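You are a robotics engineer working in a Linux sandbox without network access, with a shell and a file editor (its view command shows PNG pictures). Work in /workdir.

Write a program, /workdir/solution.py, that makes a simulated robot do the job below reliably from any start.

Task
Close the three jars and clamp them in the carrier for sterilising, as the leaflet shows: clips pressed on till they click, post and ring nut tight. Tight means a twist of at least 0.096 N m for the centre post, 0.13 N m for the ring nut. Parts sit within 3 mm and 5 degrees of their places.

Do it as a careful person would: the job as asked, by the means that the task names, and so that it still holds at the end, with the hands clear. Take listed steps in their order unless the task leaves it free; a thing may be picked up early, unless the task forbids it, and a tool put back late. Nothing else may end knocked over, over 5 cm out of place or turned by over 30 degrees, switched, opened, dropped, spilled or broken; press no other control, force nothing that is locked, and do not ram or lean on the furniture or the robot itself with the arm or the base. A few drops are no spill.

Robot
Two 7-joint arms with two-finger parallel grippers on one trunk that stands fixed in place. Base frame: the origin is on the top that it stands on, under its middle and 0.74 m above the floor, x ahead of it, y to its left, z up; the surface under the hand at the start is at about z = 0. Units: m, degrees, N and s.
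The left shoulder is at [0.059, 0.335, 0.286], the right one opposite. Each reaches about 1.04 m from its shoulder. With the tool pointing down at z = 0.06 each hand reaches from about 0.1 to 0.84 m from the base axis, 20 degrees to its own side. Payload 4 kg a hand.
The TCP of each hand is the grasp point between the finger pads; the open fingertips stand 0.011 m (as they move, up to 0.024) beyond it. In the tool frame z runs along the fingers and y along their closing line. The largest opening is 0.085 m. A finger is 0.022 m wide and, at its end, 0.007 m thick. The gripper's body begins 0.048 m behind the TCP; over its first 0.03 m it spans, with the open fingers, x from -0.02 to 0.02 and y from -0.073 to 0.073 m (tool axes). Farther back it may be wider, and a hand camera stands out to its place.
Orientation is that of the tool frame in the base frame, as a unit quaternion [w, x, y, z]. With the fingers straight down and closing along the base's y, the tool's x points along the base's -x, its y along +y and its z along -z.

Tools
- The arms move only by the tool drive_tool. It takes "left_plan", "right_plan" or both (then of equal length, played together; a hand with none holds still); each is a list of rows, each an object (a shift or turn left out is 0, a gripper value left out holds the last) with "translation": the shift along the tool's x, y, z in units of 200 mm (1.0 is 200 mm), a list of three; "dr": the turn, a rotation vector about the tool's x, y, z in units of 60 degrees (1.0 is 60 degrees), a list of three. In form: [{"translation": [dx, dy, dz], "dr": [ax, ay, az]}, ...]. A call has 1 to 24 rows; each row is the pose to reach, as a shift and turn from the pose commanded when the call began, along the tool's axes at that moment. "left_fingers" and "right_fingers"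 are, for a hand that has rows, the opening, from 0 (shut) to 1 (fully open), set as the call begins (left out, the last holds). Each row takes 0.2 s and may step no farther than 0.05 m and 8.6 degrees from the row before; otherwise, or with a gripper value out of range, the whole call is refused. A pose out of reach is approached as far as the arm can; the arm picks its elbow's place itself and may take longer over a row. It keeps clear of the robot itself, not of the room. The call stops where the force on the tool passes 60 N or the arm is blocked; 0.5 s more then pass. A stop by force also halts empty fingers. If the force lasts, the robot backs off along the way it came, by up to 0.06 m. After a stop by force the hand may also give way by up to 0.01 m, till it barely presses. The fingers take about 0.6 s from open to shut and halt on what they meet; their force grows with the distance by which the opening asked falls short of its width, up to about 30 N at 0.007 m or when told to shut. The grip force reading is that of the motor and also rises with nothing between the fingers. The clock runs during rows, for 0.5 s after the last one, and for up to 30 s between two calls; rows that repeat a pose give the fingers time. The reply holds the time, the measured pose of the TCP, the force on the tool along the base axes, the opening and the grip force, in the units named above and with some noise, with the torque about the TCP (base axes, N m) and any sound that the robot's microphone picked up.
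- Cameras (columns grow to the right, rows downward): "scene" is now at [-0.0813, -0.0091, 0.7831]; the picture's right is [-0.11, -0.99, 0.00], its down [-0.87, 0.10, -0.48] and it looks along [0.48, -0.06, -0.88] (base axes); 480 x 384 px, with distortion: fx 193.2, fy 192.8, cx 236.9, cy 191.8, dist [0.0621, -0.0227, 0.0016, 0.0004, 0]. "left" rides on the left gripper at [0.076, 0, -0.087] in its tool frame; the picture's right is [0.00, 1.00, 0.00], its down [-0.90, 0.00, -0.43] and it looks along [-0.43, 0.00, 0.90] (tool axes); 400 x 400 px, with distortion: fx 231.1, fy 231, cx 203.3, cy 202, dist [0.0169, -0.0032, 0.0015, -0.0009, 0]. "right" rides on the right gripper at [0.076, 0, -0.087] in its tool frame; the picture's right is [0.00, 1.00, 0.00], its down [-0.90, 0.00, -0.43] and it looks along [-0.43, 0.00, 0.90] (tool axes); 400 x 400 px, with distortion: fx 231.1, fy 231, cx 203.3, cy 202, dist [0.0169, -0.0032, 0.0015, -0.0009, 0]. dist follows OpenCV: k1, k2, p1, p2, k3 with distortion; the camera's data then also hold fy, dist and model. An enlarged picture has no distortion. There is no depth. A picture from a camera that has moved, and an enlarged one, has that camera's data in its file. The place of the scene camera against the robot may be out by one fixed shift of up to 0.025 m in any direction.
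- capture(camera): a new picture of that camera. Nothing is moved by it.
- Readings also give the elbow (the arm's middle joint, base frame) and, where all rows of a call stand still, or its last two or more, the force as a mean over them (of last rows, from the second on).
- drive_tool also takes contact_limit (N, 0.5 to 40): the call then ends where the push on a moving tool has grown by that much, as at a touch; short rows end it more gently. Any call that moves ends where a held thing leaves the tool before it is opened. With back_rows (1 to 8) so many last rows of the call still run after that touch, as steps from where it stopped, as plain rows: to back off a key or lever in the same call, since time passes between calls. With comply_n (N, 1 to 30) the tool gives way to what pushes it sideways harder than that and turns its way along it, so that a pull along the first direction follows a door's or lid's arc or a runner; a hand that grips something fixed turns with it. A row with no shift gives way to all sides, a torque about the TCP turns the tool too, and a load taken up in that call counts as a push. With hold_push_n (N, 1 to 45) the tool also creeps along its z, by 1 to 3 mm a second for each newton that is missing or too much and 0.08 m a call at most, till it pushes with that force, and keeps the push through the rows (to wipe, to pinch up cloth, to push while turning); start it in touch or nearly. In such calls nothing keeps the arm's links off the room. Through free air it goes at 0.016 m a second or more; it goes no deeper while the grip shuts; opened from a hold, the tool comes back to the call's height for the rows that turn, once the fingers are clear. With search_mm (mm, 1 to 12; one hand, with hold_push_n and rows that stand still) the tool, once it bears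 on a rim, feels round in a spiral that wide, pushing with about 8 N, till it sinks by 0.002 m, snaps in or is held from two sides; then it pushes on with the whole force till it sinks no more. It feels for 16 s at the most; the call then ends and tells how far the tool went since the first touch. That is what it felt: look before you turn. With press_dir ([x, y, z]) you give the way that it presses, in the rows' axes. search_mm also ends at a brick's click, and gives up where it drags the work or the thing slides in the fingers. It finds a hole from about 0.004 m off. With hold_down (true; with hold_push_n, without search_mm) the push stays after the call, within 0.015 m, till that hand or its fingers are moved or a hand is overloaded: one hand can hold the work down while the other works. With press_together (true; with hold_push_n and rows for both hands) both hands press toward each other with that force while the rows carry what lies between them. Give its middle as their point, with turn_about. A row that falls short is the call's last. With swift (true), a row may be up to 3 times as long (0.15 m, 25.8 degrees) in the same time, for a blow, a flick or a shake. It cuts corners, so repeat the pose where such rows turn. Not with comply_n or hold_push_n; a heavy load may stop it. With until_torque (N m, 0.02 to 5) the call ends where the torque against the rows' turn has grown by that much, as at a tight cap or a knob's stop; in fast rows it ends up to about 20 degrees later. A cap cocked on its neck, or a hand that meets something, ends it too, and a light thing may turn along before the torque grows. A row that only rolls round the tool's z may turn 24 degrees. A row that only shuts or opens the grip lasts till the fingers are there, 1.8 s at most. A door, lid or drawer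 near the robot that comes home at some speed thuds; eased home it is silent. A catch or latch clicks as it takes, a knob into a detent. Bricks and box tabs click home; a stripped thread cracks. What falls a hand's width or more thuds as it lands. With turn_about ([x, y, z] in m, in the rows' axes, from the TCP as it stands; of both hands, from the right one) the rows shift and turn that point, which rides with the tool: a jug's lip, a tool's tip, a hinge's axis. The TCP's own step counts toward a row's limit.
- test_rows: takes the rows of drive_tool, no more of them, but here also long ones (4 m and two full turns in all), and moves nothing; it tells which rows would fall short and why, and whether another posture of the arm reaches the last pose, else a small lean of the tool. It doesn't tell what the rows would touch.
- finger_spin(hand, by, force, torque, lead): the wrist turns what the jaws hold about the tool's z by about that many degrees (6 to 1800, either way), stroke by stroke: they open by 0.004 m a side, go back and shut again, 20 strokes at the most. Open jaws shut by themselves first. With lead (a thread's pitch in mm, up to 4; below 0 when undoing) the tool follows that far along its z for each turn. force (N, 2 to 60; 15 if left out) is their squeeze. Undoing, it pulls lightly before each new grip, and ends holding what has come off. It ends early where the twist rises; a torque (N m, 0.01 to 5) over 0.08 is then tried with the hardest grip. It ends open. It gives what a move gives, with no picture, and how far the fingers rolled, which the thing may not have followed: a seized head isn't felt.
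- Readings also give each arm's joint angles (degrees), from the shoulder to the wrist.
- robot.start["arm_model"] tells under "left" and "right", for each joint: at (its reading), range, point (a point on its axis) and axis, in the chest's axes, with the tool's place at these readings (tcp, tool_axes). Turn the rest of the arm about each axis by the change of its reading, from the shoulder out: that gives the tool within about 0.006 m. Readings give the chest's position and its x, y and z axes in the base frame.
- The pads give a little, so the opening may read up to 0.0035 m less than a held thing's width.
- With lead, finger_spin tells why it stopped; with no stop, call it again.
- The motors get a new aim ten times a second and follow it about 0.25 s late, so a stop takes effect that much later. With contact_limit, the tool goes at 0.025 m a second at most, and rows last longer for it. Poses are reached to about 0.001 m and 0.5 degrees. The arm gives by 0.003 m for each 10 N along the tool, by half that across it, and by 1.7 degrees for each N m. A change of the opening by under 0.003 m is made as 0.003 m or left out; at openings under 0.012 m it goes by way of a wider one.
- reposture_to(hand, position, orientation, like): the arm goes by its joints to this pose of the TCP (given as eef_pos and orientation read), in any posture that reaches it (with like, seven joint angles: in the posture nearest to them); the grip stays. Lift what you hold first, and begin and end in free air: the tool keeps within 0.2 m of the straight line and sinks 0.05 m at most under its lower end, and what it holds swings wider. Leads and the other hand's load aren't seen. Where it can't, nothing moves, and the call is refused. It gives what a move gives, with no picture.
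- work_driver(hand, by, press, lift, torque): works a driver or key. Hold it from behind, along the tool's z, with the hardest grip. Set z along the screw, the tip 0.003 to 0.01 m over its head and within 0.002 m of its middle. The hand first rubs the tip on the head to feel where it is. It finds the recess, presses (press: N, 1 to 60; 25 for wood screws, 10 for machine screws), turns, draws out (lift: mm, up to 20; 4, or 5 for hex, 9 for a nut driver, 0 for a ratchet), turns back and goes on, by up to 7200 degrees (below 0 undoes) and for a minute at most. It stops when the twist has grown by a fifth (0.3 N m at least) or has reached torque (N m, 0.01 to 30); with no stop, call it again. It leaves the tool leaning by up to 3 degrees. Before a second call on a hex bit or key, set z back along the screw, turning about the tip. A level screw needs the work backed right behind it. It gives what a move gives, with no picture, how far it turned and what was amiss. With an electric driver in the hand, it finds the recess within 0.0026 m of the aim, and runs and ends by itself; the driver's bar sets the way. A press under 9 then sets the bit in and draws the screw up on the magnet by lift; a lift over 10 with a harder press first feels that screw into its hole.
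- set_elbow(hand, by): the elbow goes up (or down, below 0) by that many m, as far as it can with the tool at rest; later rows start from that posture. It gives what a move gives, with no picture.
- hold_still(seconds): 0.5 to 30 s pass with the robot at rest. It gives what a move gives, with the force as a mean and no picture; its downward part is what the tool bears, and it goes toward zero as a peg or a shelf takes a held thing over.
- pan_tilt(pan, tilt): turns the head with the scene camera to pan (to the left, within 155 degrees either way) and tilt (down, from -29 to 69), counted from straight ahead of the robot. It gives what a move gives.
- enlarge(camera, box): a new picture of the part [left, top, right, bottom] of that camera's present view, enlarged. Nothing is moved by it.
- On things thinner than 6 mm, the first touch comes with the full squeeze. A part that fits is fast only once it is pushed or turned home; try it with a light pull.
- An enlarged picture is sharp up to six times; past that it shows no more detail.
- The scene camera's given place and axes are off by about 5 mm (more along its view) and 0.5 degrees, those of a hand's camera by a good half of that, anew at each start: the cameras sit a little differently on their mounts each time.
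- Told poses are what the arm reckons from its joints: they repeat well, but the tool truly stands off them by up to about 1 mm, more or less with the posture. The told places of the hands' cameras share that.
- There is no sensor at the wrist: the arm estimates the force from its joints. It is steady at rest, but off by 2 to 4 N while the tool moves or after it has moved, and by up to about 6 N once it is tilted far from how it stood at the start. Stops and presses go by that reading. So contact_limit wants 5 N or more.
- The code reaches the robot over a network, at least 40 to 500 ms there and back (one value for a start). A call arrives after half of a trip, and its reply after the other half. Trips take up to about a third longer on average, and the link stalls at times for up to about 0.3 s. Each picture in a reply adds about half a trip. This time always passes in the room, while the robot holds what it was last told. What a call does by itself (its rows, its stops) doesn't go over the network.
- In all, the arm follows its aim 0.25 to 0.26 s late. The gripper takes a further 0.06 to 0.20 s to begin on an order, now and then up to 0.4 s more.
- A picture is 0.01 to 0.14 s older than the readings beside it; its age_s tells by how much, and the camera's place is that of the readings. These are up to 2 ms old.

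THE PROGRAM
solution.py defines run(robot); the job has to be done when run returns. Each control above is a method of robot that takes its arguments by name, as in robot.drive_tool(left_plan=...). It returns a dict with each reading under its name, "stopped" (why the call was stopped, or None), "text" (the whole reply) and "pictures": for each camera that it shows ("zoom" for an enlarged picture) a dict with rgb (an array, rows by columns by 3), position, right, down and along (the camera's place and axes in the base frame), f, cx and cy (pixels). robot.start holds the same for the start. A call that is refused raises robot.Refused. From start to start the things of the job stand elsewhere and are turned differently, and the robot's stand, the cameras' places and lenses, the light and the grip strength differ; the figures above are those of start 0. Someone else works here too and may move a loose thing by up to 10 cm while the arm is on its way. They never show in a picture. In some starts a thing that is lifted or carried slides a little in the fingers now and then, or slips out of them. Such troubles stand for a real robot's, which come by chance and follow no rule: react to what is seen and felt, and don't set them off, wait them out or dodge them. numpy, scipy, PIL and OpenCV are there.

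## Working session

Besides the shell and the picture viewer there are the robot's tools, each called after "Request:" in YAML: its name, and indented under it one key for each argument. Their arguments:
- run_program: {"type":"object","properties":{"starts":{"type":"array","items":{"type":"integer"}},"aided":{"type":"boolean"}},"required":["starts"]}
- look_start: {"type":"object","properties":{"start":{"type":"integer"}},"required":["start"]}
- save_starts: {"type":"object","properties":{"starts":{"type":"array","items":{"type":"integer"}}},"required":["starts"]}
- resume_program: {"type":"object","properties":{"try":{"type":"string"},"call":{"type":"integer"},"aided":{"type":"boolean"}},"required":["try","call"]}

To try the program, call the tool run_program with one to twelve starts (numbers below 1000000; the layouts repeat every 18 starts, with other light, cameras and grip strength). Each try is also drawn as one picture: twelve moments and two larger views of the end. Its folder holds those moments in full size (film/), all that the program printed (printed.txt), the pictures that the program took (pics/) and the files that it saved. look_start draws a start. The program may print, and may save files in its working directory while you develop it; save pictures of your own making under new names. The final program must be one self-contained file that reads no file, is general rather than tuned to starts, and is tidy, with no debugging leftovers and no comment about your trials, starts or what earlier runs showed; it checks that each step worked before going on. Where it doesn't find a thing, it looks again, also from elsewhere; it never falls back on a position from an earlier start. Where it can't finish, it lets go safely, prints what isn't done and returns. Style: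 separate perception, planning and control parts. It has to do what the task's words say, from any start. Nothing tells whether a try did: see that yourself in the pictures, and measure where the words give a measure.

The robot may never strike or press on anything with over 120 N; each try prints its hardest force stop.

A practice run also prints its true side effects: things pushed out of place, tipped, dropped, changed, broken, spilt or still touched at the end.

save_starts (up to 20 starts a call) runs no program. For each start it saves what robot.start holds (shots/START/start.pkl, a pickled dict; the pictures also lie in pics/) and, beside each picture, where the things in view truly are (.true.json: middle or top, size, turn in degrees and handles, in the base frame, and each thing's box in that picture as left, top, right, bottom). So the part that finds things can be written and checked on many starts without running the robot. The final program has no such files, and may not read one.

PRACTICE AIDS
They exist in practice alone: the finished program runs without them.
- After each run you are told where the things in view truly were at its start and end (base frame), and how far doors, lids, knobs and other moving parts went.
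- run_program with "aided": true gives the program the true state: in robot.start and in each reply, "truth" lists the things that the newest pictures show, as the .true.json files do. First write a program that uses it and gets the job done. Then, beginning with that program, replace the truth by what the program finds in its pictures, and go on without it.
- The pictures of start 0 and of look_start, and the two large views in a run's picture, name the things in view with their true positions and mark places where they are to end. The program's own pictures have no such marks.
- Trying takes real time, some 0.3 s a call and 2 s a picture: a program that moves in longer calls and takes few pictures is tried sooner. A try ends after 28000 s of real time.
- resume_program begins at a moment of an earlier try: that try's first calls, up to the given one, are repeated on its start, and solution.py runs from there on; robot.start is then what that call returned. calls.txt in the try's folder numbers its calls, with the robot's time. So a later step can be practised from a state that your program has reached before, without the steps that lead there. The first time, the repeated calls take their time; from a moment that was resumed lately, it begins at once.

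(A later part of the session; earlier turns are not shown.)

```bash
cd /workdir && cat src/42_space* src/44_views* src/46_grips*
```

```text
# ======================================================================================
# Planning: free space and routes
# ======================================================================================

FULL_OPENING = 0.085


def fingertip(opening):
    """How far the fingertips stand beyond the TCP; they swing forward as they close."""
    link = 57.15 * MM
    sine = opening / (2 * link) - 0.094
    return 11 * MM + link * (np.sqrt(1 - sine ** 2) - 0.759)


def hand_solids(opening):
    """The gripper with its camera and wrist, in the tool frame."""
    half, tip = opening / 2 / MM, fingertip(opening) / MM
    solids = [block(*extents) for extents in (
        ((-25, 25), (-40, 40), (-48, -75)), ((-39, 39), (-42, 42), (-72, -300)), ((-60, 0), (-20, 20), (-80, -140)),
        ((50, 102), (-26, 26), (-76, -135)), ((0, 88), (-47, 47), (-130, -200)))]
    for side in (1, -1):
        solids += [block((-width, width), (side * inner, side * outer), zs) for width, inner, outer, zs in (
            (11, half, half + 7.5, (tip, tip - 38)), (8, half, half + 14, (tip - 4, tip - 34)),
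            (15, half + 1, half + 34, (tip - 31, tip - 48)), (20, half + 2, max(half + 34, 60), (tip - 44, -60)),
            (20, 0, max(half + 34, 69), (-48, -105)))]
        knuckle, root = np.array([[0, side * (half + 7.5), tip - 44.5], [0, side * 13.2, -77.5]]) * MM
        solids.append(block((-19.5, 19.5), (-6, 6), (-5, 57), frame(knuckle, Y, root - knuckle)))
    return solids


def towel_solid(board):
    return Box((-0.305, 0), (-0.415, -0.45), (0.42, 0.75), board)


def booth_solids(board):
    """The furniture round the work board, whose frame lies on the table under the board's middle."""
    leaflet = board @ shift(0.155, 0, 0) @ turn(Y, 36)
    return [Box((-0.21, 0.45), (-0.388, -0.42), (0, 1.0), board),  # side wall
            Box((-0.21, -0.16), (-0.372, -0.425), (0, 1.0), board),  # its front post
            Box((-0.64, 0), (-0.405, -0.455), (0.705, 0.765), board),  # towel rail
            Box((-0.64, -0.58), (-0.41, -0.45), (0.71, 1.5), board),  # its stay
            Box((0.365, 0.45), (-0.44, 0.65), (0, 1.0), board),  # back wall
            Box((-0.30, 0.45), (-0.46, 0.65), (0.96, 1.1), board),  # roof
            Box((0, 0.2), (-0.39, 0.075), (0, 0.34), leaflet),
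            Box((0.01, 0.26), (0.37, 0.62), (0, 0.08), board)]  # cloth


MAST = [Box((-0.15, 0.07), (-0.055, 0.055), (0, 0.06)), Box((-0.2, 0.04), (-0.04, 0.04), (0, 0.9)),
        Box((-0.28, -0.02), (-0.12, 0.12), (0.72, 1.0))]


class Load:
    """What a hand is like as it moves: its opening, and the part in it with its pose in the tool frame."""

    def __init__(self, opening, part=None, hold=None):
        self.opening, self.part, self.hold = opening, part, hold
        self.solids = hand_solids(opening)
        self.corners = np.concatenate([solid.corners() for solid in self.solids])
        self.cargo = carry(hold, part.kind.outline) if part else np.zeros((0, 3))


@functools.cache
def empty_hand(opening):
    return Load(opening)


class Workspace:
    """Everything that an arm has to keep clear of."""

    LINK_BALLS = [(1, 3, share, 0.058) for share in (0.25, 0.45, 0.65, 0.85)] + [(1, 3, 1.0, 0.072)] \
        + [(3, 5, share, 0.052) for share in (0.25, 0.5, 0.75)] + [(3, 5, 1.0, 0.06), (5, 6, 0.5, 0.047), (5, 6, 1.0, 0.044)]
    HAND_BALLS = [(0, 0, -0.1, 0.055), (0, 0, -0.02, 0.055), (0, 0.04, -0.06, 0.04), (0, -0.04, -0.06, 0.04),
                  (0.08, 0, -0.11, 0.055)]

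    def __init__(self, arms, board):
        self.arms, self.parts = arms, []
        self.unexplored = [Box((-0.22, 0.3), (-0.39, 0.39), (0, 0.14), board)]
        self.columns = [Box((x - 0.06, x + 0.06), (y - 0.07, y + 0.07), (0, z + 0.06))
                        for x, y, z in (arm.kinematics.shoulder for arm in arms)]
        self.furnish(board)

    def furnish(self, board):
        self.board, self.towel = board, towel_solid(board)
        self.furniture = MAST + booth_solids(board)
        self.ground = [Box((-1.2, 1.2), (-1.4, 1.4), (-1, 0)), Box(*BOARD.extents, board)]

    def settled(self, kind, pose):
        """A measured pose, made level and set on the ground where it is nearly so."""
        middle, axis = carry(pose, kind.middle), max(pose[:3, :3].T, key=lambda axis: abs(axis[2]))
        axis = axis * np.sign(axis[2])
        if 0.01 < angle_between(axis, Z) < 2 and (kind.period or abs(pose[2, 2]) > 0.9):
            pose = turned_about(pose, middle, np.cross(axis, Z), angle_between(axis, Z))
        height = nearest(self.ground, carry(pose, kind.surface)).min()
        if kind is SEAL and height > STICK_HEIGHT / 2:
            height -= STICK_HEIGHT
        return shift(0, 0, -height) @ pose if abs(height) < 3 * MM else pose

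    def furniture_room(self, points, radii=0.0):
        """The clearance from the furniture. The towel yields, so brushing it counts as tight but not as blocked."""
        towel = self.towel.distance(points) - radii
        towel = np.where(towel < 0.01, 0.005 + 0.005 * np.exp(np.minimum(towel - 0.01, 0) / 0.02), towel)
        return np.minimum(nearest(self.furniture + self.unexplored, points) - radii, towel)

    def balls(self, arm, postures):
        """The tool's poses, and spheres that cover the arm's links and then its hand."""
        tool, points, _ = arm.kinematics.forward(postures)
        links = [points[:, a] + share * (points[:, b] - points[:, a]) for a, b, share, _ in self.LINK_BALLS]
        hand = np.array(self.HAND_BALLS)
        centres = np.concatenate([np.stack(links, 1), carry(tool, hand[:, :3])], 1)
        return tool, centres, np.r_[[ball[3] for ball in self.LINK_BALLS], hand[:, 3]]

    def arm_room(self, arm, postures):
        """The clearance of the arm's links from the furniture and the parts, and of all of it from the robot.

        A resting arm sets out only after the other has gone to rest, so that is where it has to expect it.
        """
        _, centres, radii = self.balls(arm, postures)
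        count = len(self.LINK_BALLS)
        solids = self.ground + [part.bounds() for part in self.standing()]
        room = np.min([(nearest(solids, centres[:, :count]) - radii[:count]).min(1),
                       self.furniture_room(centres[:, :count], radii[:count]).min(1),
                       (nearest(self.columns, centres[:, 7:]) - radii[7:]).min(1)], axis=0)
        for other in self.arms:
            if other is not arm:
                posture = other.rest_posture if arm.resting else other.posture
                spacing = norm(centres[:, :, None] - self.balls(other, posture[None])[1][0])
                room = np.minimum(room, (spacing - radii - radii[:, None]).min((1, 2)) - 0.02)
        own = norm(centres[:, count:, None] - centres[:, None, :4]) - radii[:4] - radii[count:, None]
        return np.minimum(room, own.min((1, 2)))

    def standing(self, without=()):
        return [part for part in self.parts if not (part.held or part.lost or part in without)]

    def hand_room(self, tools, load, without=()):
        """The clearance of the hand alone at each of a stack of tool poses; the level ground needs least margin."""
        corners = carry(tools, load.corners)
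        room = np.minimum(self.furniture_room(corners) - 2 * MM, nearest(self.ground, corners) + 2 * MM).min(1)
        for part in self.standing(without):
            kind, local = part.kind, inverse(tools) @ part.pose
            near = np.flatnonzero(nearest(load.solids, carry(local, kind.middle)) < kind.radius + 0.03)
            for points in (kind.outline, kind.surface):
                if len(near):
                    distance = nearest(load.solids, carry(local[near], points)).min(1)
                    room[near] = np.minimum(room[near], distance)
                    near = near[(distance > 0) & (distance < 0.01 + 0.12 * kind.radius)]
        return np.minimum(room, 0.03)

    def cargo_room(self, tools, load):
        if not load.part:
            return np.full(len(tools), np.inf)
        points = carry(tools, load.cargo)
        solids = self.ground + [solid for part in self.standing() for solid in part.placed(part.kind.solids)]
        return np.minimum(nearest(solids, points), self.furniture_room(points)).min(1)

    def room(self, arm, postures, load):
        tools = arm.kinematics.forward(postures)[0]
        return np.min([self.arm_room(arm, postures), self.hand_room(tools, load), self.cargo_room(tools, load)], axis=0)


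def keeps_clear(room, margin):
    """Whether a way keeps a margin. It may begin or end with less, if it gets no worse than there."""
    if room.min() >= margin:
        return True
    tight = np.flatnonzero(room < margin)
    lead = tight[tight == np.arange(len(tight))]
    tail = tight[tight == len(room) - len(tight) + np.arange(len(tight))]
    return (len(np.union1d(lead, tail)) == len(tight)
            and all(room[run].min() > min(room[end], room[-1]) - 2 * MM for run, end in ((lead, 0), (tail, -1)) if len(run)))


class Router:
    """Finds ways for one arm. A route is a list of ("rows", poses) and ("joints", posture)."""

    MARGIN = 0.012
    SWING_MARGIN = 0.018
    WEIGHTS = np.array([1, 1, 0.8, 0.8, 0.4, 0.4, 0.1])
    SLACK = 7
    LIFTS = (0.19, 0.25, 0.32)
    LOADED_LIFTS = (0.0, 0.11, 0.14, 0.17, 0.2, 0.23, 0.26, 0.32)

    def __init__(self, arm, space):
        self.arm, self.space, self.kinematics = arm, space, arm.kinematics
        self.random = np.random.default_rng(0)

    def able_for(self, postures, legs):
        """The cost of starting the short straight legs of a job from each posture; infinite if it fails."""
        if not len(postures):
            return np.zeros(0)
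        trace, able = self.kinematics.follow(postures, polyline([legs[0], *legs], step=0.03))
        room = self.space.arm_room(self.arm, trace.reshape(-1, 7)).reshape(trace.shape[:2]).min(1)
        slack = self.kinematics.slack(trace).min(1)
        cost = 3 * np.maximum(0, 25 - slack) + 3000 * np.maximum(0, 0.035 - room) + 100 * (postures[:, 5] < -10)
        return np.where(able & (slack > self.SLACK) & (room > 0.005), cost, np.inf)

    def effort(self, pose, start):
        """A quick guess at the cost of reaching a pose from a posture, and the posture that would be taken."""
        postures = self.kinematics.postures(pose, swivel_step=18)
        if not len(postures):
            return np.inf, None
        slack, room = self.kinematics.slack(postures), self.space.arm_room(self.arm, postures)
        cost = (np.abs(postures - start).max(1) + 3 * np.maximum(0, 25 - slack) + 3000 * np.maximum(0, 0.035 - room)
                + 100 * (postures[:, 5] < -10))
        cost[(slack < self.SLACK + 1) | (room < 0.006)] = np.inf
        return cost.min(), postures[cost.argmin()]

    @staticmethod
    def raised(pose, height):
        return shift(0, 0, max(0, height - pose[2, 3])) @ pose

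    def straight(self, start, path, load):
        """The posture in which a path of poses ends, or None if it is not free."""
        trace, able = self.kinematics.follow(start[None], path)
        trace = np.r_[start[None], trace[0]]
        slack = self.kinematics.slack(trace)
        if not able[0] or slack.min() < min(self.SLACK, slack[0] - 0.5):
            return None
        share = np.array([0, 1 / 3, 2 / 3])[:, None]
        fine = np.r_[(trace[:-1, None] + share * np.diff(trace, axis=0)[:, None]).reshape(-1, 7), trace[-1:]]
        return trace[-1] if keeps_clear(self.space.room(self.arm, fine, load), self.MARGIN) else None

    def by_rows(self, legs, load):
        here, goal = self.arm.aim, legs[0]
        near = norm(here[:2, 3] - goal[:2, 3]) < 0.05
        lifts = self.LOADED_LIFTS if load.part or near else self.LIFTS
        options = []
        for extra, height in itertools.product((0, -1, 1), np.unique(np.maximum(lifts, min(here[2, 3], goal[2, 3])))):
            top, over = self.raised(here, height), self.raised(goal, height)
            rise = line(here, top) if height > here[2, 3] else []
            fall = line(over, goal) if height > goal[2, 3] else []
            options.append(np.array([*rise, *line(top, over, extra_turns=extra), *fall]))
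        for path in sorted(options, key=lambda path: len(path) + 100 * path[:, 2, 3].max()):
            end = self.straight(self.arm.posture, path, load) if len(path) < 70 else None
            if end is not None and self.able_for(end[None], legs)[0] < 110:
                return [("rows", path)]
        return None

    def swing_is_free(self, a, b, load):
        postures = np.linspace(a, b, int(np.abs(b - a).max() / 3) + 2)
        return keeps_clear(self.space.room(self.arm, postures, load), self.SWING_MARGIN)

    def swings(self, start, goal, load, patience):
        """Postures that lead from start to goal by free joint moves (two random trees that meet)."""
        if self.swing_is_free(start, goal, load):
            return [goal]
        trees = [[[start]], [[goal]]]
        for attempt in range(patience):
            aim = start + self.random.uniform() * (goal - start) + self.random.normal(0, min(30 + attempt, 80), 7)
            aim = np.clip(aim, self.kinematics.low + 10, self.kinematics.high - 10)
            ends = []
            for tree in trees[::1 if attempt % 2 else -1]:
                way = min(tree, key=lambda way: norm((way[-1] - aim) * self.WEIGHTS))
                reached = self.free_stretch(way[-1], aim, load)
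                if reached is None:
                    break
                tree.append(way + [reached])
                ends.append(aim := reached)
            if len(ends) == 2 and np.allclose(*ends):
                return self.shortened(trees[0][-1] + trees[1][-1][-2::-1], load)
        return None

    def free_stretch(self, a, b, load):
        """The farthest posture on the way from a to b that a free joint move reaches, if it is worth the move."""
        postures = np.linspace(a, b, int(np.abs(b - a).max() / 3) + 2)
        room = self.space.room(self.arm, postures, load)
        tight = np.flatnonzero(room < min(room[0] - 0.5 * MM, self.SWING_MARGIN))
        good = np.flatnonzero(room[:tight[0] if len(tight) else None] > self.SWING_MARGIN + 2 * MM)
        return postures[good[-1]] if len(good) and good[-1] > 2 else None

    def shortened(self, postures, load):
        for _ in range(8 * len(postures)):
            first, last = np.sort(self.random.uniform(0, len(postures) - 1, 2))
            i, j = int(first), int(last)
            a = postures[i] + (first - i) * (postures[i + 1] - postures[i])
            b = postures[j] + (last - j) * (postures[j + 1] - postures[j])
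            if j - i > 1 and self.space.room(self.arm, np.linspace(a, b, 40), load).min() > self.SWING_MARGIN:
                postures = postures[:i + 1] + [a, b] + postures[j + 1:]
        kept = [0]
        while kept[-1] < len(postures) - 1:
            kept.append(next((j for j in range(len(postures) - 1, kept[-1] + 1, -1)
                              if self.swing_is_free(postures[kept[-1]], postures[j], load)), kept[-1] + 1))
        return [postures[index] for index in kept[1:]]

    def by_joints(self, legs, load, patience=40):
        start, route = self.arm.posture, []
        if self.arm.aim[2, 3] < 0.23:
            path = line(self.arm.aim, self.raised(self.arm.aim, 0.25))
            end = self.straight(start, path, load)
            if end is not None:
                start, route = end, [("rows", path)]
        for lift in (0.25, 0.0):
            above = self.raised(legs[0], lift)
            descent = line(above, legs[0])
            postures = self.kinematics.postures(above)
            cost = self.able_for(postures, [above, *legs]) + np.abs(postures - start).max(1)
            for index in np.argsort(cost)[:4]:
                if np.isfinite(cost[index]) and self.straight(postures[index], descent, load) is not None:
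                    swings = self.swings(start, postures[index], load, patience)
                    if swings:
                        return route + [("joints", posture) for posture in swings] + [("rows", descent)]
        return None

    def route(self, legs, load, patience=40):
        """A way to the first of some poses, arriving in a posture that can go on through the others."""
        return self.by_rows(legs, load) or self.by_joints(legs, load, patience)


# ======================================================================================
# Planning: views
# ======================================================================================

def slanted(azimuth, tilt):
    """The direction that leans from the vertical by tilt, towards azimuth."""
    return np.cos(np.radians(tilt)) * Z + np.sin(np.radians(tilt)) * heading(azimuth)


DIRECTIONS = np.array([Z] + [slanted(azimuth, tilt) for tilt, step in ((14, 45), (28, 30), (42, 30))
                             for azimuth in range(0, 360, step)])


def from_above(directions):
    return 5 * angle_between(directions, Z)


def apart_from(used):
    """A cost of viewing directions that prefers those far from the ones already used."""
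    def cost(directions):
        return 7 * np.maximum(0, 48 - angle_between(directions[:, None], np.array(used)).min(1))
    return cost if len(used) else from_above


def view_poses(arm, target, radius, distance, direction_cost=from_above, yaws=range(0, 360, 30)):
    """Tool poses from which the hand's camera sees a ball clear of the fingers, the best first."""
    half = np.degrees(np.arctan(radius / distance))
    aims = [turn(X, -up) @ turn(Y, -aside) @ inverse(arm.camera.mount)
            for up in {min(25, 39 - half), max(half - 5, 0)} for aside in ((0, 17, -17) if half < 20 else (0,))]
    space = arm.router.space
    others = [solid for part in space.standing() if norm(part.middle() - target) > 0.03
              for solid in part.placed(part.kind.solids)]
    rim = target + 0.5 * radius * np.array([X, Y, -X, -Y, 0 * Z])
    blocked = [hidden(rim, target + distance * direction, others, 0.2).mean() for direction in DIRECTIONS]
    poses, costs = [], []
    for direction, cost in zip(DIRECTIONS, direction_cost(DIRECTIONS) + 200 * np.array(blocked)):
        for yaw in yaws:
            poses += [frame(target + distance * direction, heading(yaw), -direction) @ aim for aim in aims]
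            costs += [cost] * len(aims)
    poses = np.array(poses)
    costs = np.array(costs) + 1.5 * np.maximum(0, angle_between(poses[:, :3, 2], -Z) - 20)
    turns = np.degrees(Rotation.from_matrix(poses[:, :3, :3] @ arm.aim[:3, :3].T).magnitude())
    order = np.argsort(costs + 0.7 * turns + 100 * norm(poses[:, :3, 3] - arm.aim[:3, 3]))
    order = order[arm.kinematics.within_reach(poses[order])]
    for batch in np.array_split(order, len(order) // 30 + 1):
        batch = batch[space.hand_room(poses[batch], arm.load) > 0.02] if len(batch) else batch
        efforts = np.array([arm.router.effort(pose, arm.posture)[0] for pose in poses[batch]])
        ranked = np.argsort(0.7 * efforts + costs[batch])[:3]
        yield from (poses[batch[index]] for index in ranked if np.isfinite(efforts[index]))


# ======================================================================================
# Planning: grips
# ======================================================================================

DOWN = np.diag([-1.0, 1, -1, 1])
BACK_OFF = 0.045


def backed_off(tool, distance=BACK_OFF):
    return tool @ shift(0, 0, -distance)


def lifted(pose, height):
    return shift(0, 0, height) @ pose


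def pitch(tools):
    return angle_between(tools[..., :3, 2], -Z)


class Grip:
    """A way to hold a kind of part: the tool's pose in the part's frame, and the width between the pads.

    seats tells whether the part can be fitted to its place with this grip.
    """

    def __init__(self, fingertips, width, seats, cost):
        self.pose, self.width, self.seats, self.cost = backed_off(fingertips, fingertip(width)), width, seats, cost
        self.opening = min(width + 12 * MM, FULL_OPENING)


def grip_family(width, tips, turns=range(0, 360, 15), axes=np.eye(4), seats=False, cost=0):
    """Grips from above some axes, closing along their y and turned about their z.

    Each tip gives the tool's lean towards x and the x and z of the fingertips; lengths are in millimetres.
    """
    return [Grip(axes @ turn(Z, angle) @ shift(x * MM, 0, z * MM) @ turn(Y, lean) @ DOWN, width * MM, seats, cost)
            for angle in turns for lean, x, z in tips]


def both_ways(*tips):
    return [(side * lean, side * x, z) for lean, x, z in tips for side in ((1, -1) if lean else (1,))]


ALONG_X, ALONG_Y = (90, 270), (0, 180)
GRIPS = {
    POST: grip_family(18, [(0, 0, 70)], seats=True) + grip_family(18, [(35, 1, 66), (45, 0, 66), (55, -1, 66), (90, -7, 55)]),
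    JAR: grip_family(62, [(0, 0, 58)], seats=True) + grip_family(62, both_ways((15, 0, 59)), seats=True, cost=40)
    + grip_family(55, [(40, 0, 20), (47, -3, 22), (55, -5, 26)] + both_ways((70, -8, 30), (90, -8, 36), (110, -8, 40))),
    SEAL: grip_family(10, [(0, 44.5, -4), (-15, 45.1, -1.2), (-25, 45.5, 0.6), (-35, 45.5, 2.5)], (0,), seats=True)
    + grip_family(10, [(0, -44.5, -4), (15, -45.1, -1.2), (25, -45.5, 0.6), (35, -45.5, 2.5)], (180,), seats=True, cost=60),
    LID: grip_family(61.4, [(0, 0, 2.5)], seats=True)
    + grip_family(61.4, both_ways((15, -3, 5), (25, -4, 6.7), (35, -5, 8.5), (45, -5.5, 10)), seats=True, cost=60),
    CLIP: grip_family(18, [(0, 0, 28.8)], ALONG_X, seats=True)
    + grip_family(68, both_ways((35, 3.5, 12), (45, 2.3, 12), (55, 0.8, 13), (70, -1.7, 16), (90, -5.5, 15), (110, -1.7, 16)), ALONG_X)
    + grip_family(18, both_ways((35, 3.5, 32.3), (45, 2.3, 34.8), (90, -5.5, 40.5)), ALONG_X, cost=40)
    + grip_family(14, both_ways((0, 0, 20), (15, 0, 21), (30, 0, 22), (45, 0, 22)), ALONG_Y)
    + [grip for side in (1, -1) for grip in grip_family(
        14, both_ways((0, 0, -5.5), (15, 0, -2.7), (28, 0, -0.4)), ALONG_Y, shift(0, 0, 33 * MM) @ turn(X, side * 90))],
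    HOLDER: grip_family(28, both_ways((0, 0, 5.5), (15, 0, 8.2)), seats=True),
    NUT: grip_family(6.4, [(0, 0, 19)], ALONG_Y, seats=True) + grip_family(6.4, both_ways((25, 0, 32)), ALONG_Y)
    + grip_family(27.8, both_ways((75, -3, 7.5), (90, -6, 7), (105, -4, 6)), range(0, 360, 10)),
}
SAFE_LEANS = {NUT: (0, 12, 22), JAR: (0, 10)}
```

```bash
cd /workdir && cat src/48_moves* src/50_arm*
```

```text
# ======================================================================================
# Planning: the assembly and the moves that build it
# ======================================================================================

ANY_YAW = range(0, 360, 15)
MAX_PITCH, MAX_SLOPE = 60, 24
GRIP_ROOM = 2.5 * MM


class Seat:
    """The place of one part: an offset (mm) from its base, and the yaws it may have, in the carrier's axes."""

    def __init__(self, kind, carrier, base, offset, yaws=ANY_YAW):
        self.kind, self.carrier, self.base, self.yaws = kind, carrier, base, yaws
        self.offset, self.part = np.array(offset) * MM, None

    def support(self):
        return self.base.part if self.base else self.carrier

    def poses(self):
        origin = frame(self.support().pose[:3, 3], self.carrier.pose[:3, 1], Z) @ shift(self.offset)
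        return np.array([origin @ turn(Z, yaw) for yaw in self.yaws])

    def nearest_pose(self, pose):
        """The pose on the seat that is turned most like a given one."""
        if self.yaws is ANY_YAW:
            return frame(self.poses()[0, :3, 3], pose[:3, 1], Z)
        return min(self.poses(), key=lambda goal: gap(pose, goal)[1])

    def crest(self):
        """The height over its support's origin that a part has to clear as it comes over the seat."""
        top = self.support().kind.extents[2, 1]
        return top + 8 * MM * (self.kind is CLIP)


def assembly(carrier):
    """The seats, in the order of the leaflet."""
    post = Seat(POST, carrier, None, (0, 0, 14.3))
    jars = [Seat(JAR, carrier, None, ring[:3, 3] / MM + 8.7 * Z) for ring in RING_PLACES]
    return [post, *jars,
            *(Seat(SEAL, carrier, jar, (0, 0, 70.5), [bearing(jar.offset)]) for jar in jars),
            *(Seat(LID, carrier, jar, (0, 0, 73)) for jar in jars),
            *(Seat(CLIP, carrier, jar, (0, 0, 63), (30, 210)) for jar in jars),
            Seat(HOLDER, carrier, post, (0, 0, 97), (0, 120, 240)),
            Seat(NUT, carrier, post, (0, 0, 113.2))]


def resting_on(kind, attitude, spot):
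    """The pose in which a kind, turned as given, has its middle over a spot and touches that spot's level."""
    pose = shift(spot) @ attitude @ shift(-kind.middle)
    return lifted(pose, spot[2] - carry(pose, kind.hull)[:, 2].min())


def spun_level(part):
    """A part's pose, where it is round spun about its axis till its y is level."""
    if part.kind.period or part.tilt() < 3:
        return part.pose
    return frame(part.pose[:3, 3], np.cross(Z, part.pose[:3, 2]), part.pose[:3, 2])


class Move:
    """An arm takes a part with a grip and sets it down at one of the goals: on its seat, or else on the board."""

    def __init__(self, arm, part, grip, goals, cost, seats=False):
        self.arm, self.part, self.grip, self.goals, self.cost, self.seats = arm, part, grip, goals, cost, seats


class Planner:
    """Finds the next move that brings a part nearer to its seat."""

    SPOTS = np.r_[grid(ticks(-0.125, 0.125, 0.05), (-0.27, -0.23, -0.19, -0.15, 0.15, 0.19, 0.23), (BOARD_TOP,)),
                  grid((-0.115,), (-0.1, -0.05, 0, 0.05, 0.1), (BOARD_TOP,))]

    def __init__(self, space):
        self.space, self.failed = space, []

    def usable(self, arm, tools):
        """Whether the hand points far enough down, closes nearly level and is within reach."""
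        level = np.abs(tools[:, 2, 1]) < np.sin(np.radians(MAX_SLOPE))
        return (pitch(tools) < MAX_PITCH) & level & arm.kinematics.within_reach(tools)

    def grip_room(self, part, grip, tool):
        """The least clearance of the hand as it closes, lifts and comes in."""
        room = self.space.hand_room(np.array([tool, lifted(tool, 0.02)]), empty_hand(grip.width), [part]).min()
        if room < GRIP_ROOM:
            return room
        way = np.array([backed_off(tool, back) for back in (0, 0.015, 0.03, BACK_OFF)])
        return min(room, self.space.hand_room(way, empty_hand(grip.opening), [part]).min())

    def holds(self, arm, part, grips, poses, costs, posture):
        """Ways to hold a part in some poses, each with its grip: (cost, index, posture), the likelier first."""
        tools = poses @ np.array([grip.pose for grip in grips])
        costs = costs + 0.5 * pitch(tools) + 300 * np.abs(tools[:, 2, 1])
        turns = Rotation.from_matrix(tools[:, :3, :3] @ arm.kinematics.forward(posture[None])[0][0, :3, :3].T).magnitude()
        usable = self.usable(arm, tools)
        for index in np.argsort(costs + 0.3 * np.degrees(turns)):
            room = self.grip_room(part, grips[index], tools[index]) if usable[index] else 0
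            effort, taken = arm.router.effort(tools[index], posture) if room > GRIP_ROOM else (np.inf, None)
            if np.isfinite(effort):
                yield costs[index] + 15000 * max(0, 0.009 - room) + 0.7 * effort, index, taken

    def picks(self, arm, part, grips):
        """The grips with which an arm can take a part: (cost, grip, posture), in batches with the best first."""
        part.pose = spun_level(part)
        costs = np.array([grip.cost + 300 * self.failed.count((arm, part, grip)) for grip in grips])
        holds = self.holds(arm, part, grips, part.pose, costs, arm.posture)
        while batch := sorted(itertools.islice(holds, 16), key=lambda hold: hold[0]):
            yield from ((cost, grips[index], posture) for cost, index, posture in batch)

    def places(self, arm, part, grip, goals, posture):
        """Goals at which a part so held can be set down: (cost, goal), the best first."""
        holds = self.holds(arm, part, [grip] * len(goals), goals, 3 * angle_between(goals[:, :3, 2], Z), posture)
        return [(cost, goals[index]) for cost, index, _ in sorted(itertools.islice(holds, 12), key=lambda hold: hold[0])]

    def best_move(self, arm, part, grips, goals, seats=False):
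        moves = []
        for cost, grip, posture in self.picks(arm, part, grips):
            places = self.places(arm, part, grip, goals, posture)
            if places:
                moves.append(Move(arm, part, grip, [goal for _, goal in places], cost + places[0][0], seats))
            if len(moves) == 3:
                break
        return min(moves, key=lambda move: move.cost, default=None)

    def spots(self, arm, part, count=3):
        """Free places on the board where an arm works at ease."""
        spots = carry(self.space.board, self.SPOTS)
        others = [solid for other in self.space.standing([part]) for solid in other.placed(other.kind.solids)]
        room = np.minimum(nearest(others, spots + 0.01 * Z), self.space.furniture_room(spots) - 0.04) - part.kind.radius
        free = (room > 0.012) & (norm((spots - arm.kinematics.shoulder)[:, :2]) > 0.3)
        order = np.argsort(norm(self.SPOTS - (0.01, 0.2 * arm.sign, 0)) - 6 * np.minimum(room, 0.04))
        return spots[order[free[order]][:count]]

    def seating(self, arm, part, seat):
        return self.best_move(arm, part, [grip for grip in GRIPS[part.kind] if grip.seats], seat.poses(), seats=True)

    def relocation(self, arm, part, attitudes, leads_on):
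        """A move to a spot on the board, in one of some attitudes, from which the part can be taken further."""
        goals = [resting_on(part.kind, attitude, spot) for spot in self.spots(arm, part) for attitude in attitudes]
        move = self.best_move(arm, part, GRIPS[part.kind], np.array(goals)) if goals else None
        if not move:
            return None
        pose = part.pose
        move.goals = list(itertools.islice(filter(leads_on, move.goals), 3))
        part.pose = pose
        return move if move.goals else None

    def standing_up(self, arm, part, seat):
        """A move that leaves a part standing, or leaning so little that it comes to stand."""
        def leads_on(goal):
            part.pose = frame(np.r_[goal[:2, 3], BOARD_TOP], goal[:3, 1], Z)
            return self.seating(arm, part, seat)

        return self.relocation(arm, part, [
            turn(Z, yaw) @ turn(heading(way), lean) for lean in SAFE_LEANS.get(part.kind, (0,))
            for way in range(0, 360, 30 if lean else 360) for yaw in range(0, 360, 30)], leads_on)

    def laying_aside(self, arm, part, seat):
        """A move that leaves a part lying, but so that it can be stood up next."""
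        def leads_on(goal):
            part.pose = goal
            return self.standing_up(arm, part, seat)

        rests = [rest * (side, side, 1) for rest in part.kind.rests[1:2] for side in (1, -1)]
        return self.relocation(arm, part, [turn(Z, yaw) @ inverse(frame(np.zeros(3), np.cross(rest, Z + 0.1 * X), rest))
                                           for rest in rests for yaw in range(0, 360, 30)], leads_on)

    def next_move(self, seat, arms_for):
        """The simplest move for any of the loose parts that belong on a seat."""
        parts = [part for part in self.space.standing() if part.kind is seat.kind and not part.fitted]
        for choice, way in itertools.product((0, 1), (self.seating, self.standing_up, self.laying_aside)):
            moves = [way(arms_for(part.middle())[choice], part, seat) for part in parts]
            if any(moves):
                return min(filter(None, moves), key=lambda move: move.cost)
        raise Setback(f"no {seat.kind.name} can be reached")


# ======================================================================================
# Control: one arm
# ======================================================================================

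def read_pose(position, orientation):
    pose = shift(position)
    pose[:3, :3] = Rotation.from_quat(np.roll(orientation, -1)).as_matrix()
    return pose


class Link:
    """The connection to the robot; it keeps the newest readings."""

    def __init__(self, robot):
        self.robot, self.readings = robot, robot.start

    def call(self, name, **arguments):
        reply = getattr(self.robot, name)(**arguments)
        if "left_eef_pos" in reply:
            self.readings = reply
        return reply


class Arm:
    """Moves one arm. aim is the pose last commanded, tool the pose last measured."""

    MAX_ROWS = 24

    def __init__(self, link, side):
        self.link, self.side, self.sign = link, side, 1 if side == "left" else -1
        start = link.robot.start
        chest = frame(start["chest position"], *start["chest axes"][1:])
        self.kinematics = Kinematics(start["arm_model"][side], chest)
        self.aim = self.tool
        self.load = Load(FULL_OPENING)
        self.camera = Camera(side, start["pictures"][side], self.tool)
        self.router, self.resting, self.rest_posture = None, False, self.posture

    def reading(self, name):
        return np.array(self.link.readings[f"{self.side}_{name}"])

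    @property
    def tool(self):
        return read_pose(self.reading("eef_pos"), self.reading("orientation"))

    @property
    def posture(self):
        return self.reading("joint angles")

    @property
    def opening(self):
        return float(self.reading("opening"))

    @property
    def force(self):
        return self.reading("wrist_force")

    def holds(self, width):
        """Whether the fingers press on something of about this width."""
        return -4.5 * MM < self.opening - width < 3 * MM and self.reading("gripper_force") > 8

    def drive(self, poses, opening=None, **options):
        """Runs through poses as rows and returns the last reply."""
        for first in range(0, len(poses), self.MAX_ROWS):
            batch = poses[first:first + self.MAX_ROWS]
            options[f"{self.side}_plan"] = [
                {"translation": (carry(inverse(self.aim), pose[:3, 3]) / 0.2).tolist(),
                 "dr": (turn_vector(self.aim, pose) / 60).tolist()} for pose in batch]
            if opening is not None:
                options[f"{self.side}_fingers"] = float(np.clip(opening / FULL_OPENING, 0, 1))
            reply = self.link.call("drive_tool", **options)
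            self.aim = batch[-1]
            distance, angle = gap(self.aim, self.tool)
            if reply["stopped"] or "hold_push_n" in options or distance > 4 * MM or angle > 2:
                self.aim = self.tool
            if reply["stopped"]:
                break
        return reply

    def move(self, pose, step=0.04, settle=0, **options):
        return self.drive(list(line(self.aim, pose, step)) + [pose] * settle, **options)

    def stay(self, rows=2, **options):
        return self.drive([self.aim] * rows, **options)

    def swing(self, posture):
        """Goes to a posture by the joints, in stretches short enough to be taken as planned."""
        start = self.posture
        count = int(np.abs((posture - start) * [1, 1, 1, 1, 1, 1, 0.25]).max() / 35) + 1
        for between in np.linspace(start, posture, count + 1)[1:]:
            pose = self.kinematics.forward(between[None])[0][0]
            quaternion = np.roll(Rotation.from_matrix(pose[:3, :3]).as_quat(), 1)
            try:
                reply = self.link.call("reposture_to", hand=self.side, position=pose[:3, 3].tolist(),
                                       orientation=quaternion.tolist(), like=between.tolist())
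            except self.link.robot.Refused as refusal:
                raise Setback(f"the {self.side} arm could not change its posture: {refusal}") from refusal
            self.aim = self.tool if reply["stopped"] else pose
            if reply["stopped"] or np.abs(self.posture - between).max() > 20:
                raise Setback(f"the {self.side} arm did not take the planned posture")

    def travel(self, route, opening=None):
        for how, where in route:
            if how == "joints":
                self.swing(where)
                continue
            reply = self.drive(where, opening)
            if reply["stopped"] or gap(self.aim, where[-1])[0] > 6 * MM:
                raise Setback(f"the {self.side} arm stopped on its way: {reply['stopped']}")

    def go(self, *legs, patience=40):
        """Goes to the first pose, in a posture from which the others can be reached in turn."""
        route = self.router.route(legs, self.load, patience)
        if not route:
            raise Unreachable(f"no free way for the {self.side} arm")
        self.travel(route)

    def true_up(self, pose):
        """Takes out the small error with which the arm has come to rest."""
        for _ in range(2):
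            distance, angle = gap(pose, self.tool)
            if distance < 0.45 * MM and angle < 0.4:
                break
            self.aim = self.tool
            self.move(pose, settle=1)

    def set_opening(self, opening):
        self.stay(1, opening=opening)
        self.load = Load(opening)

    def shoot(self, target, radius):
        """A picture of a ball round a point, from where the hand is."""
        reply = self.link.call("enlarge", camera=self.side, box=self.camera.window(self.tool, target, radius))
        return Picture(reply["pictures"]["zoom"], self.camera, hand_solids(self.opening))

    def view(self, target, radius, distance, **wishes):
        """Brings the camera to a good place for a picture of a ball round a point, and takes it."""
        poses = list(itertools.islice(view_poses(self, target, radius, distance, **wishes), 6))
        for way, pose in itertools.product((self.router.by_rows, self.router.by_joints), poses):
            route = way([pose], self.load)
            if route:
                self.travel(route)
                return self.shoot(target, radius)
        raise Unreachable(f"the {self.side} camera cannot get a view")


class Crew:
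    """The two arms. One works while the other rests out of its way."""

    RESTS = {"left": shift(0.08, 0.42, 0.33) @ turn(Z, 150) @ DOWN, "right": shift(0.17, -0.26, 0.44) @ turn(Z, 180) @ DOWN}

    def __init__(self, link, board):
        self.arms = [Arm(link, side) for side in self.RESTS]
        self.space = Workspace(self.arms, board)
        for arm in self.arms:
            arm.router = Router(arm, self.space)

    def send_to_rest(self, arm):
        if not arm.resting:
            arm.go(self.space.board @ self.RESTS[arm.side], patience=600)
            arm.resting, arm.rest_posture = True, arm.posture

    def call_on(self, arm):
        for other in self.arms:
            if other is not arm:
                self.send_to_rest(other)
        arm.resting = False
        return arm

    def arms_for(self, point):
        """Both arms, the handier for a point first; near the middle that is the one at work."""
        aside = carry(inverse(self.space.board), point)[1]
        return sorted(self.arms, key=lambda arm: 0.24 * arm.resting - aside * arm.sign)
```

```bash
cd /workdir && cat src/60_lookout* src/70_handler* src/80_job* src/90_run*
```

```text
# ======================================================================================
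# Control: looking for the parts
# ======================================================================================

STOCK = {SEAL: 3, HOLDER: 1, JAR: 3, LID: 3, NUT: 1, POST: 1, CLIP: 3}
WIDE_REACHES = (4 * MM, 3 * MM, 2 * MM, 1 * MM, 0.6 * MM, 0.4 * MM)
LOW_LEVEL = 0.8 * BOARD_TOP


def find_board(link):
    """Roughly where the board lies, judged by the carrier as the head's camera shows it."""
    places = grid(ticks(0.2, 0.6, PATCH), ticks(-0.32, 0.24, PATCH), (BOARD_TOP,))
    for pan in (None, 0, -20, 20):
        if pan is not None:
            link.call("pan_tilt", pan=pan, tilt=60)
        camera = Camera("scene", link.call("capture", camera="scene")["pictures"]["scene"])
        reply = link.call("enlarge", camera="scene", box=camera.window(np.eye(4), places.mean(0), 0.46))
        found = sightings(CARRIER, Scan([Picture(reply["pictures"]["zoom"], camera)], 4 * MM), places)
        if found and found[0][0] > 0.38:
            return shift(found[0][1][:3, 3] - CARRIER_ON_BOARD[:3, 3])
    raise Setback("the carrier is not to be seen")


def patches_round(point, reach, level):
    across = ticks(-reach, reach, PATCH)
    return grid(point[0] + across, point[1] + across, (level,))


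class Lookout:
    """Finds the parts with the hands' cameras and keeps their poses up to date."""

    TILES = [(0.19, 0.093), (0, 0.093), (-0.19, 0.093), (-0.19, 0.28), (0, 0.28), (0.19, 0.28)]

    def __init__(self, crew):
        self.crew, self.space = crew, crew.space
        self.carrier = Part(CARRIER, self.space.board @ CARRIER_ON_BOARD)
        self.carrier.fitted = True

    def views(self, arm, target, radius, distance, count, yaws=itertools.repeat(range(0, 360, 30))):
        """Pictures of a ball from directions far apart, as many of them as the arm can take."""
        pictures = []
        for _, choice in zip(range(count), yaws):
            used = [unit(picture.pose[:3, 3] - target) for picture in pictures[-2:]]
            with contextlib.suppress(Unreachable):
                pictures.append(arm.view(target, radius, distance, direction_cost=apart_from(used), yaws=choice))
        return pictures

    def blockers(self, point, without=()):
        """The solids of the parts that may hide a point."""
        return [solid for part in self.space.parts if not (part.lost or part in without or part.kind is LID)
                and norm(part.middle() - point) < part.kind.radius + 0.1 for solid in part.placed(part.kind.opaque)]

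    def fit(self, part, pictures, ties, guess=None, **options):
        guess = part.pose if guess is None else guess
        return Fit(part.kind, guess, pictures, ties, blockers=self.blockers(part.middle(), [part]), **options)

    def find_carrier(self, arm):
        """Finds the carrier near where it was; what is fitted to it has gone along."""
        was = self.carrier.pose
        pictures = self.views(arm, was[:3, 3], 0.16, 0.34, 2)
        for _, pose in sightings(CARRIER, Scan(pictures, 3 * MM), patches_round(was[:3, 3], 0.12, BOARD_TOP))[:3]:
            pose = pose @ turn(Z, 120 * round(turn_vector(pose, was)[2] / 120))
            fit = Fit(CARRIER, pose, pictures, STANDING, WIDE_REACHES)
            if fit.score > 0.2:
                for part in self.space.parts:
                    if part.fitted:
                        part.pose = fit.pose @ inverse(was) @ part.pose
                self.carrier.pose, self.carrier.lost = fit.pose, False
                return
        raise Setback("the carrier is not to be seen")

    def calibrate(self, arm):
        """Finds how the hand's camera truly sits, from views of the carrier from all sides."""
        yaws = [[arm.sign * yaw + change for change in (0, 30, -30)] for yaw in (0, 90, 180, 270)]
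        pictures = self.views(arm, self.carrier.middle(), 0.105, 0.28, 4, yaws)
        fit = Fit(CARRIER, self.carrier.pose, pictures, leeway((5, 5, 0.2), (0.1, 0.1, 5)), WIDE_REACHES, calibrate=True)
        if fit.score < 0.3:
            arm.camera.error = np.eye(4)
            raise Setback("the carrier does not show clearly")
        self.carrier.pose = fit.pose

    def tiles(self, arm, radius=0.15):
        """Pictures that cover the arm's half of the table."""
        pictures = []
        for x, y in self.TILES:
            target = carry(self.space.board, (x, arm.sign * y, 0.015))
            pictures += self.views(arm, target, radius, 0.34, 1, [range(0, 360, 90)])
        arm.camera.cast = colour_cast(pictures, self.space.board)
        return pictures

    def table_patches(self):
        return carry(self.space.board, grid(ticks(-0.32, 0.32, PATCH), ticks(-0.4, 0.4, PATCH), (LOW_LEVEL,)))

    def survey(self):
        """Measures the table and finds every part on it."""
        arms = sorted(self.crew.arms, key=lambda arm: norm(arm.tool[:2, 3] - self.carrier.pose[:2, 3]))
        self.find_carrier(arms[0])
        self.space.furnish(self.carrier.pose @ inverse(CARRIER_ON_BOARD))
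        pictures = []
        for arm in arms:
            self.calibrate(self.crew.call_on(arm))
            pictures += self.tiles(arm)
        self.space.furnish(Fit(BOARD, self.carrier.pose @ inverse(CARRIER_ON_BOARD), pictures,
                               leeway((2, 2, 0.1), (0.05, 0.05, 1))).pose)
        self.space.parts, self.space.unexplored = [self.carrier], []
        self.search(pictures, self.table_patches())

    def missing(self, kind):
        return STOCK[kind] - sum(part.kind is kind and not part.lost for part in self.space.parts)

    def vacant(self, kind, pose):
        """Whether a part could lie at a pose without being inside something else."""
        points = carry(pose, kind.outline)
        others = [solid for part in self.space.standing() for solid in part.placed(part.kind.solids)]
        inside = np.minimum(nearest(others + self.space.columns, points), self.space.furniture_room(points)) < -1.5 * MM
        return inside.mean() < 0.15 and all(
            norm(part.middle() - carry(pose, kind.middle)) > 0.012 for part in self.space.standing() if not part.fitted)

    def search(self, pictures, places, leans=(0,)):
        """Picks out the missing parts in some pictures, and checks each of them from close by."""
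        scan, queues, nominees = Scan(pictures, 2.5 * MM), {}, []

        def blank(part):
            for solid in part.placed(part.kind.solids):
                scan.blank(solid.surface(0.01))

        def nominate(kind):
            pose = next(queues[kind], None)
            if pose is not None:
                nominees.append(Part(kind, pose))
                self.space.parts.append(nominees[-1])
                blank(nominees[-1])

        for part in self.space.standing():
            if not part.fitted or places[0, 2] < BOARD_TOP:
                blank(part)
        for kind in filter(self.missing, STOCK):
            poses = (pose for _, pose in sightings(kind, scan, places, leans))
            queues[kind] = itertools.islice(filter(functools.partial(self.vacant, kind), poses), self.missing(kind) + 2)
            for _ in range(self.missing(kind)):
                nominate(kind)
        while nominees:
            hand = min(self.crew.arms, key=lambda arm: arm.resting).tool[:3, 3]
            part = min(nominees, key=lambda part: norm(part.middle() - hand) + self.crew.arms_for(part.middle())[0].resting)
            nominees.remove(part)
            if not self.examine(part, places[0, 2]):
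                self.space.parts.remove(part)
                nominate(part.kind)

    def examine(self, part, level):
        """Measures a part that rests near its pose on about this level, from close by. Tells whether it is there."""
        kind, point = part.kind, np.r_[part.middle()[:2], level + 0.004 * (part.kind is SEAL)]
        for arm in self.crew.arms_for(point):
            pictures = self.views(self.crew.call_on(arm), part.middle(), kind.radius + 0.015,
                                  0.19 + max(0, kind.radius - 0.045), 3)
            if len(pictures) > 1:
                break
        else:
            return False
        fit = identify(kind, point, pictures, self.blockers(point, [part]))
        twins = [other for other in self.space.standing([part])
                 if other.kind is kind and difference(kind, other.pose, fit.pose) < 4 * MM]
        if twins or not convincing(fit):
            return False
        part.pose, part.lost = self.space.settled(kind, fit.pose), False
        if kind is SEAL and part.tilt() < 1 and abs(part.pose[2, 3] - BOARD_TOP - STICK_HEIGHT) < 1 * MM:
            self.space.parts.append(Part(STICKS, part.pose))
        return True

    def confirm(self, arm, part):
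        """Checks, from where the hand is, that a part still lies where it did, and brings its pose up to date."""
        fit = self.fit(part, [arm.shoot(part.middle(), part.kind.radius + 0.01)], leeway((2, 2, 0.3), (0.5, 0.5, 2)))
        distance, angle = gap(part.pose, fit.pose)
        if not convincing(fit) or distance > 3 * MM or angle > 5:
            part.lost = True
            raise Setback(f"the {part.kind.name} is not where it was")
        part.pose = fit.pose

    def sight(self, arm, part):
        """Measures a part of the assembly from where the hand is."""
        picture = arm.shoot(part.middle(), part.kind.radius + 0.005)
        fit = self.fit(part, [picture], leeway((2, 2, 0.3), (0.2, 0.2, 1)))
        if fit.score > 0.2:
            part.pose = fit.pose

    def find_again(self):
        """Looks for the parts that are missing: first round where they were, then all over the table."""
        if self.carrier.lost:
            self.find_carrier(self.crew.call_on(self.crew.arms_for(self.carrier.middle())[0]))
        for part in [part for part in self.space.parts if part.lost]:
            self.space.parts.remove(part)
            point = np.r_[part.middle()[:2], 0.02]
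            arm = self.crew.call_on(self.crew.arms_for(point)[0])
            pictures = self.views(arm, point, 0.15, 0.34, 2)
            for leans in ((0,), (0, 24)):
                self.search(pictures, patches_round(point, 0.16, LOW_LEVEL), leans)
        if any(map(self.missing, STOCK)):
            pictures = [picture for arm in self.crew.arms_for(self.carrier.middle())
                        for picture in self.tiles(self.crew.call_on(arm))]
            for leans in ((0,), (0, 24)):
                self.search(pictures, self.table_patches(), leans)


# ======================================================================================
# Control: picking and placing
# ======================================================================================

TOUCH = 6.0


class Handler:
    """Takes parts up and sets them down."""

    def __init__(self, crew, lookout, planner):
        self.crew, self.space, self.lookout, self.planner = crew, crew.space, lookout, planner

    def pick(self, move):
        arm, part, grip = self.crew.call_on(move.arm), move.part, move.grip
        tool = part.pose @ grip.pose
        arm.set_opening(grip.opening)
        arm.go(backed_off(tool), tool, lifted(tool, 0.03))
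        self.lookout.confirm(arm, part)
        tool = part.pose @ grip.pose
        arm.move(backed_off(tool, 0.8 * BACK_OFF))
        part.lost = True
        if arm.move(tool, step=0.01, contact_limit=8)["stopped"] and gap(arm.tool, tool)[0] > 1.5 * MM:
            raise Setback(f"the hand met something on its way to the {part.kind.name}")
        arm.true_up(tool)
        arm.stay(1, opening=max(grip.width - 0.015, 0))
        if not arm.holds(grip.width):
            raise Setback(f"the fingers did not close on the {part.kind.name}")
        part.lost, part.held = False, True
        arm.load = Load(grip.width, part, inverse(grip.pose))
        arm.move(lifted(arm.aim, 0.025), step=0.008)
        self.check_hold(arm)

    def check_hold(self, arm):
        """Measures how the part sits in the fingers."""
        load, part = arm.load, arm.load.part
        part.pose = arm.tool @ load.hold
        if not arm.holds(load.opening):
            raise Setback(f"the {part.kind.name} has slipped out")
        picture = arm.shoot(part.middle(), part.kind.radius + 0.01)
        fit = self.lookout.fit(part, [picture], leeway((3, 0.5, 3), (1.5, 4, 1.5), arm.tool))
        if convincing(fit):
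            part.pose = fit.pose
            arm.load = Load(load.opening, part, inverse(arm.tool) @ fit.pose)

    def carry_to(self, arm, goals, height):
        """Brings the load to a height above the first goal that it can get to, and returns that goal."""
        for goal in goals[:5]:
            tool = goal @ inverse(arm.load.hold)
            with contextlib.suppress(Unreachable):
                arm.go(lifted(tool, height), tool, backed_off(tool))
                self.check_hold(arm)
                return goal
        raise Unreachable(f"no free way with the {arm.load.part.kind.name}")

    def lower(self, arm, goal, beyond=3 * MM):
        """Lowers the load onto a goal till it touches, and returns by how much it stays above."""
        tool = goal @ inverse(arm.load.hold)
        arm.move(lifted(tool, -beyond), step=3 * MM, contact_limit=TOUCH)
        arm.load.part.pose = arm.tool @ arm.load.hold
        return arm.tool[2, 3] - tool[2, 3]

    def let_go(self, arm, opening):
        part = arm.load.part
        arm.set_opening(opening)
        part.held = False
        arm.move(backed_off(arm.aim), step=0.015)

    def set_down(self, arm, goals, opening):
        """Sets the load down on the board, and measures how it has come to rest."""
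        part, goal = arm.load.part, self.carry_to(arm, goals, 0.02)
        arm.move(lifted(goal @ inverse(arm.load.hold), 6 * MM), step=0.01, contact_limit=TOUCH)
        self.lower(arm, goal, 5 * MM)
        self.let_go(arm, opening)
        part.lost = not self.lookout.examine(part, LOW_LEVEL)

    def line_up(self, arm, seat, goals):
        """Brings the load just over its seat, by pictures of both, and returns the pose in which it is to end."""
        support = seat.support()
        clearance = support.pose[2, 3] + seat.crest() - goals[0][2, 3] + 5 * MM
        goal = self.carry_to(arm, goals, clearance + 0.012)
        for _ in range(4):
            arm.move(lifted(goal @ inverse(arm.load.hold), clearance), step=0.008, settle=1)
            self.check_hold(arm)
            self.lookout.sight(arm, support)
            goal = seat.nearest_pose(arm.load.part.pose)
            distance, angle = gap(lifted(goal, clearance), arm.load.part.pose)
            if distance < 0.6 * MM and angle < 1.2:
                break
        arm.true_up(lifted(goal @ inverse(arm.load.hold), clearance))
        return goal


# ======================================================================================
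# Control: the job
# ======================================================================================

POST_TORQUE, NUT_TORQUE = 0.15, 0.2
THREAD_PITCH = 1.25 * MM
ATTEMPTS = 8


class Job:
    """Fills the seats one after the other, and recovers from what goes wrong."""

    def __init__(self, robot):
        self.link = Link(robot)
        self.crew = Crew(self.link, find_board(self.link))
        self.lookout, self.planner = Lookout(self.crew), Planner(self.crew.space)
        self.handler = Handler(self.crew, self.lookout, self.planner)
        self.seats = assembly(self.lookout.carrier)

    def fit_post(self, arm, goal):
        if self.handler.lower(arm, goal) > 9 * MM:
            raise Setback("the post does not go on its stud")
        for _ in range(4):
            reply = self.link.call("finger_spin", hand=arm.side, by=1800, force=20, torque=POST_TORQUE, lead=THREAD_PITCH / MM)
            arm.aim = arm.tool
            if reply["stopped"] and reply["fingers rolled"] < 30:
                break

    def fit_loosely(self, arm, goal):
        if self.handler.lower(arm, goal, 2 * MM) > 2.5 * MM:
            raise Setback(f"the {arm.load.part.kind.name} does not go down")

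    def fit_clip(self, arm, goal):
        self.handler.lower(arm, goal)
        for push in (15, 25, 35, 45):
            reply = arm.stay(6, hold_push_n=push)
            if "click" in reply["text"]:
                return
        raise Setback("the clip does not click")

    def fit_nut(self, arm, goal):
        self.handler.lower(arm, goal)

    def fit(self, move, seat):
        arm, part = move.arm, move.part
        goal = self.handler.line_up(arm, seat, move.goals)
        {POST: self.fit_post, CLIP: self.fit_clip, NUT: self.fit_nut}.get(part.kind, self.fit_loosely)(arm, goal)
        self.handler.let_go(arm, move.grip.opening)
        part.pose = goal
        self.lookout.sight(arm, part)
        part.fitted, seat.part = True, part

    def fill(self, seat):
        for _ in range(ATTEMPTS):
            self.lookout.find_again()
            move = self.planner.next_move(seat, self.crew.arms_for)
            try:
                self.handler.pick(move)
            except Setback as setback:
                print(setback)
                if move.arm.load.part:
                    raise
                self.planner.failed.append((move.arm, move.part, move.grip))
                move.arm.set_opening(move.grip.opening)
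                move.arm.move(backed_off(move.arm.aim), step=0.015)
                continue
            if move.seats:
                return self.fit(move, seat)
            self.handler.set_down(move.arm, move.goals, max(move.grip.opening, 0.05 * (move.part.kind is NUT)))


def run(robot):
    job = Job(robot)
    job.lookout.survey()
    for seat in job.seats:
        job.fill(seat)
    for arm in job.crew.arms:
        job.crew.send_to_rest(arm)
```

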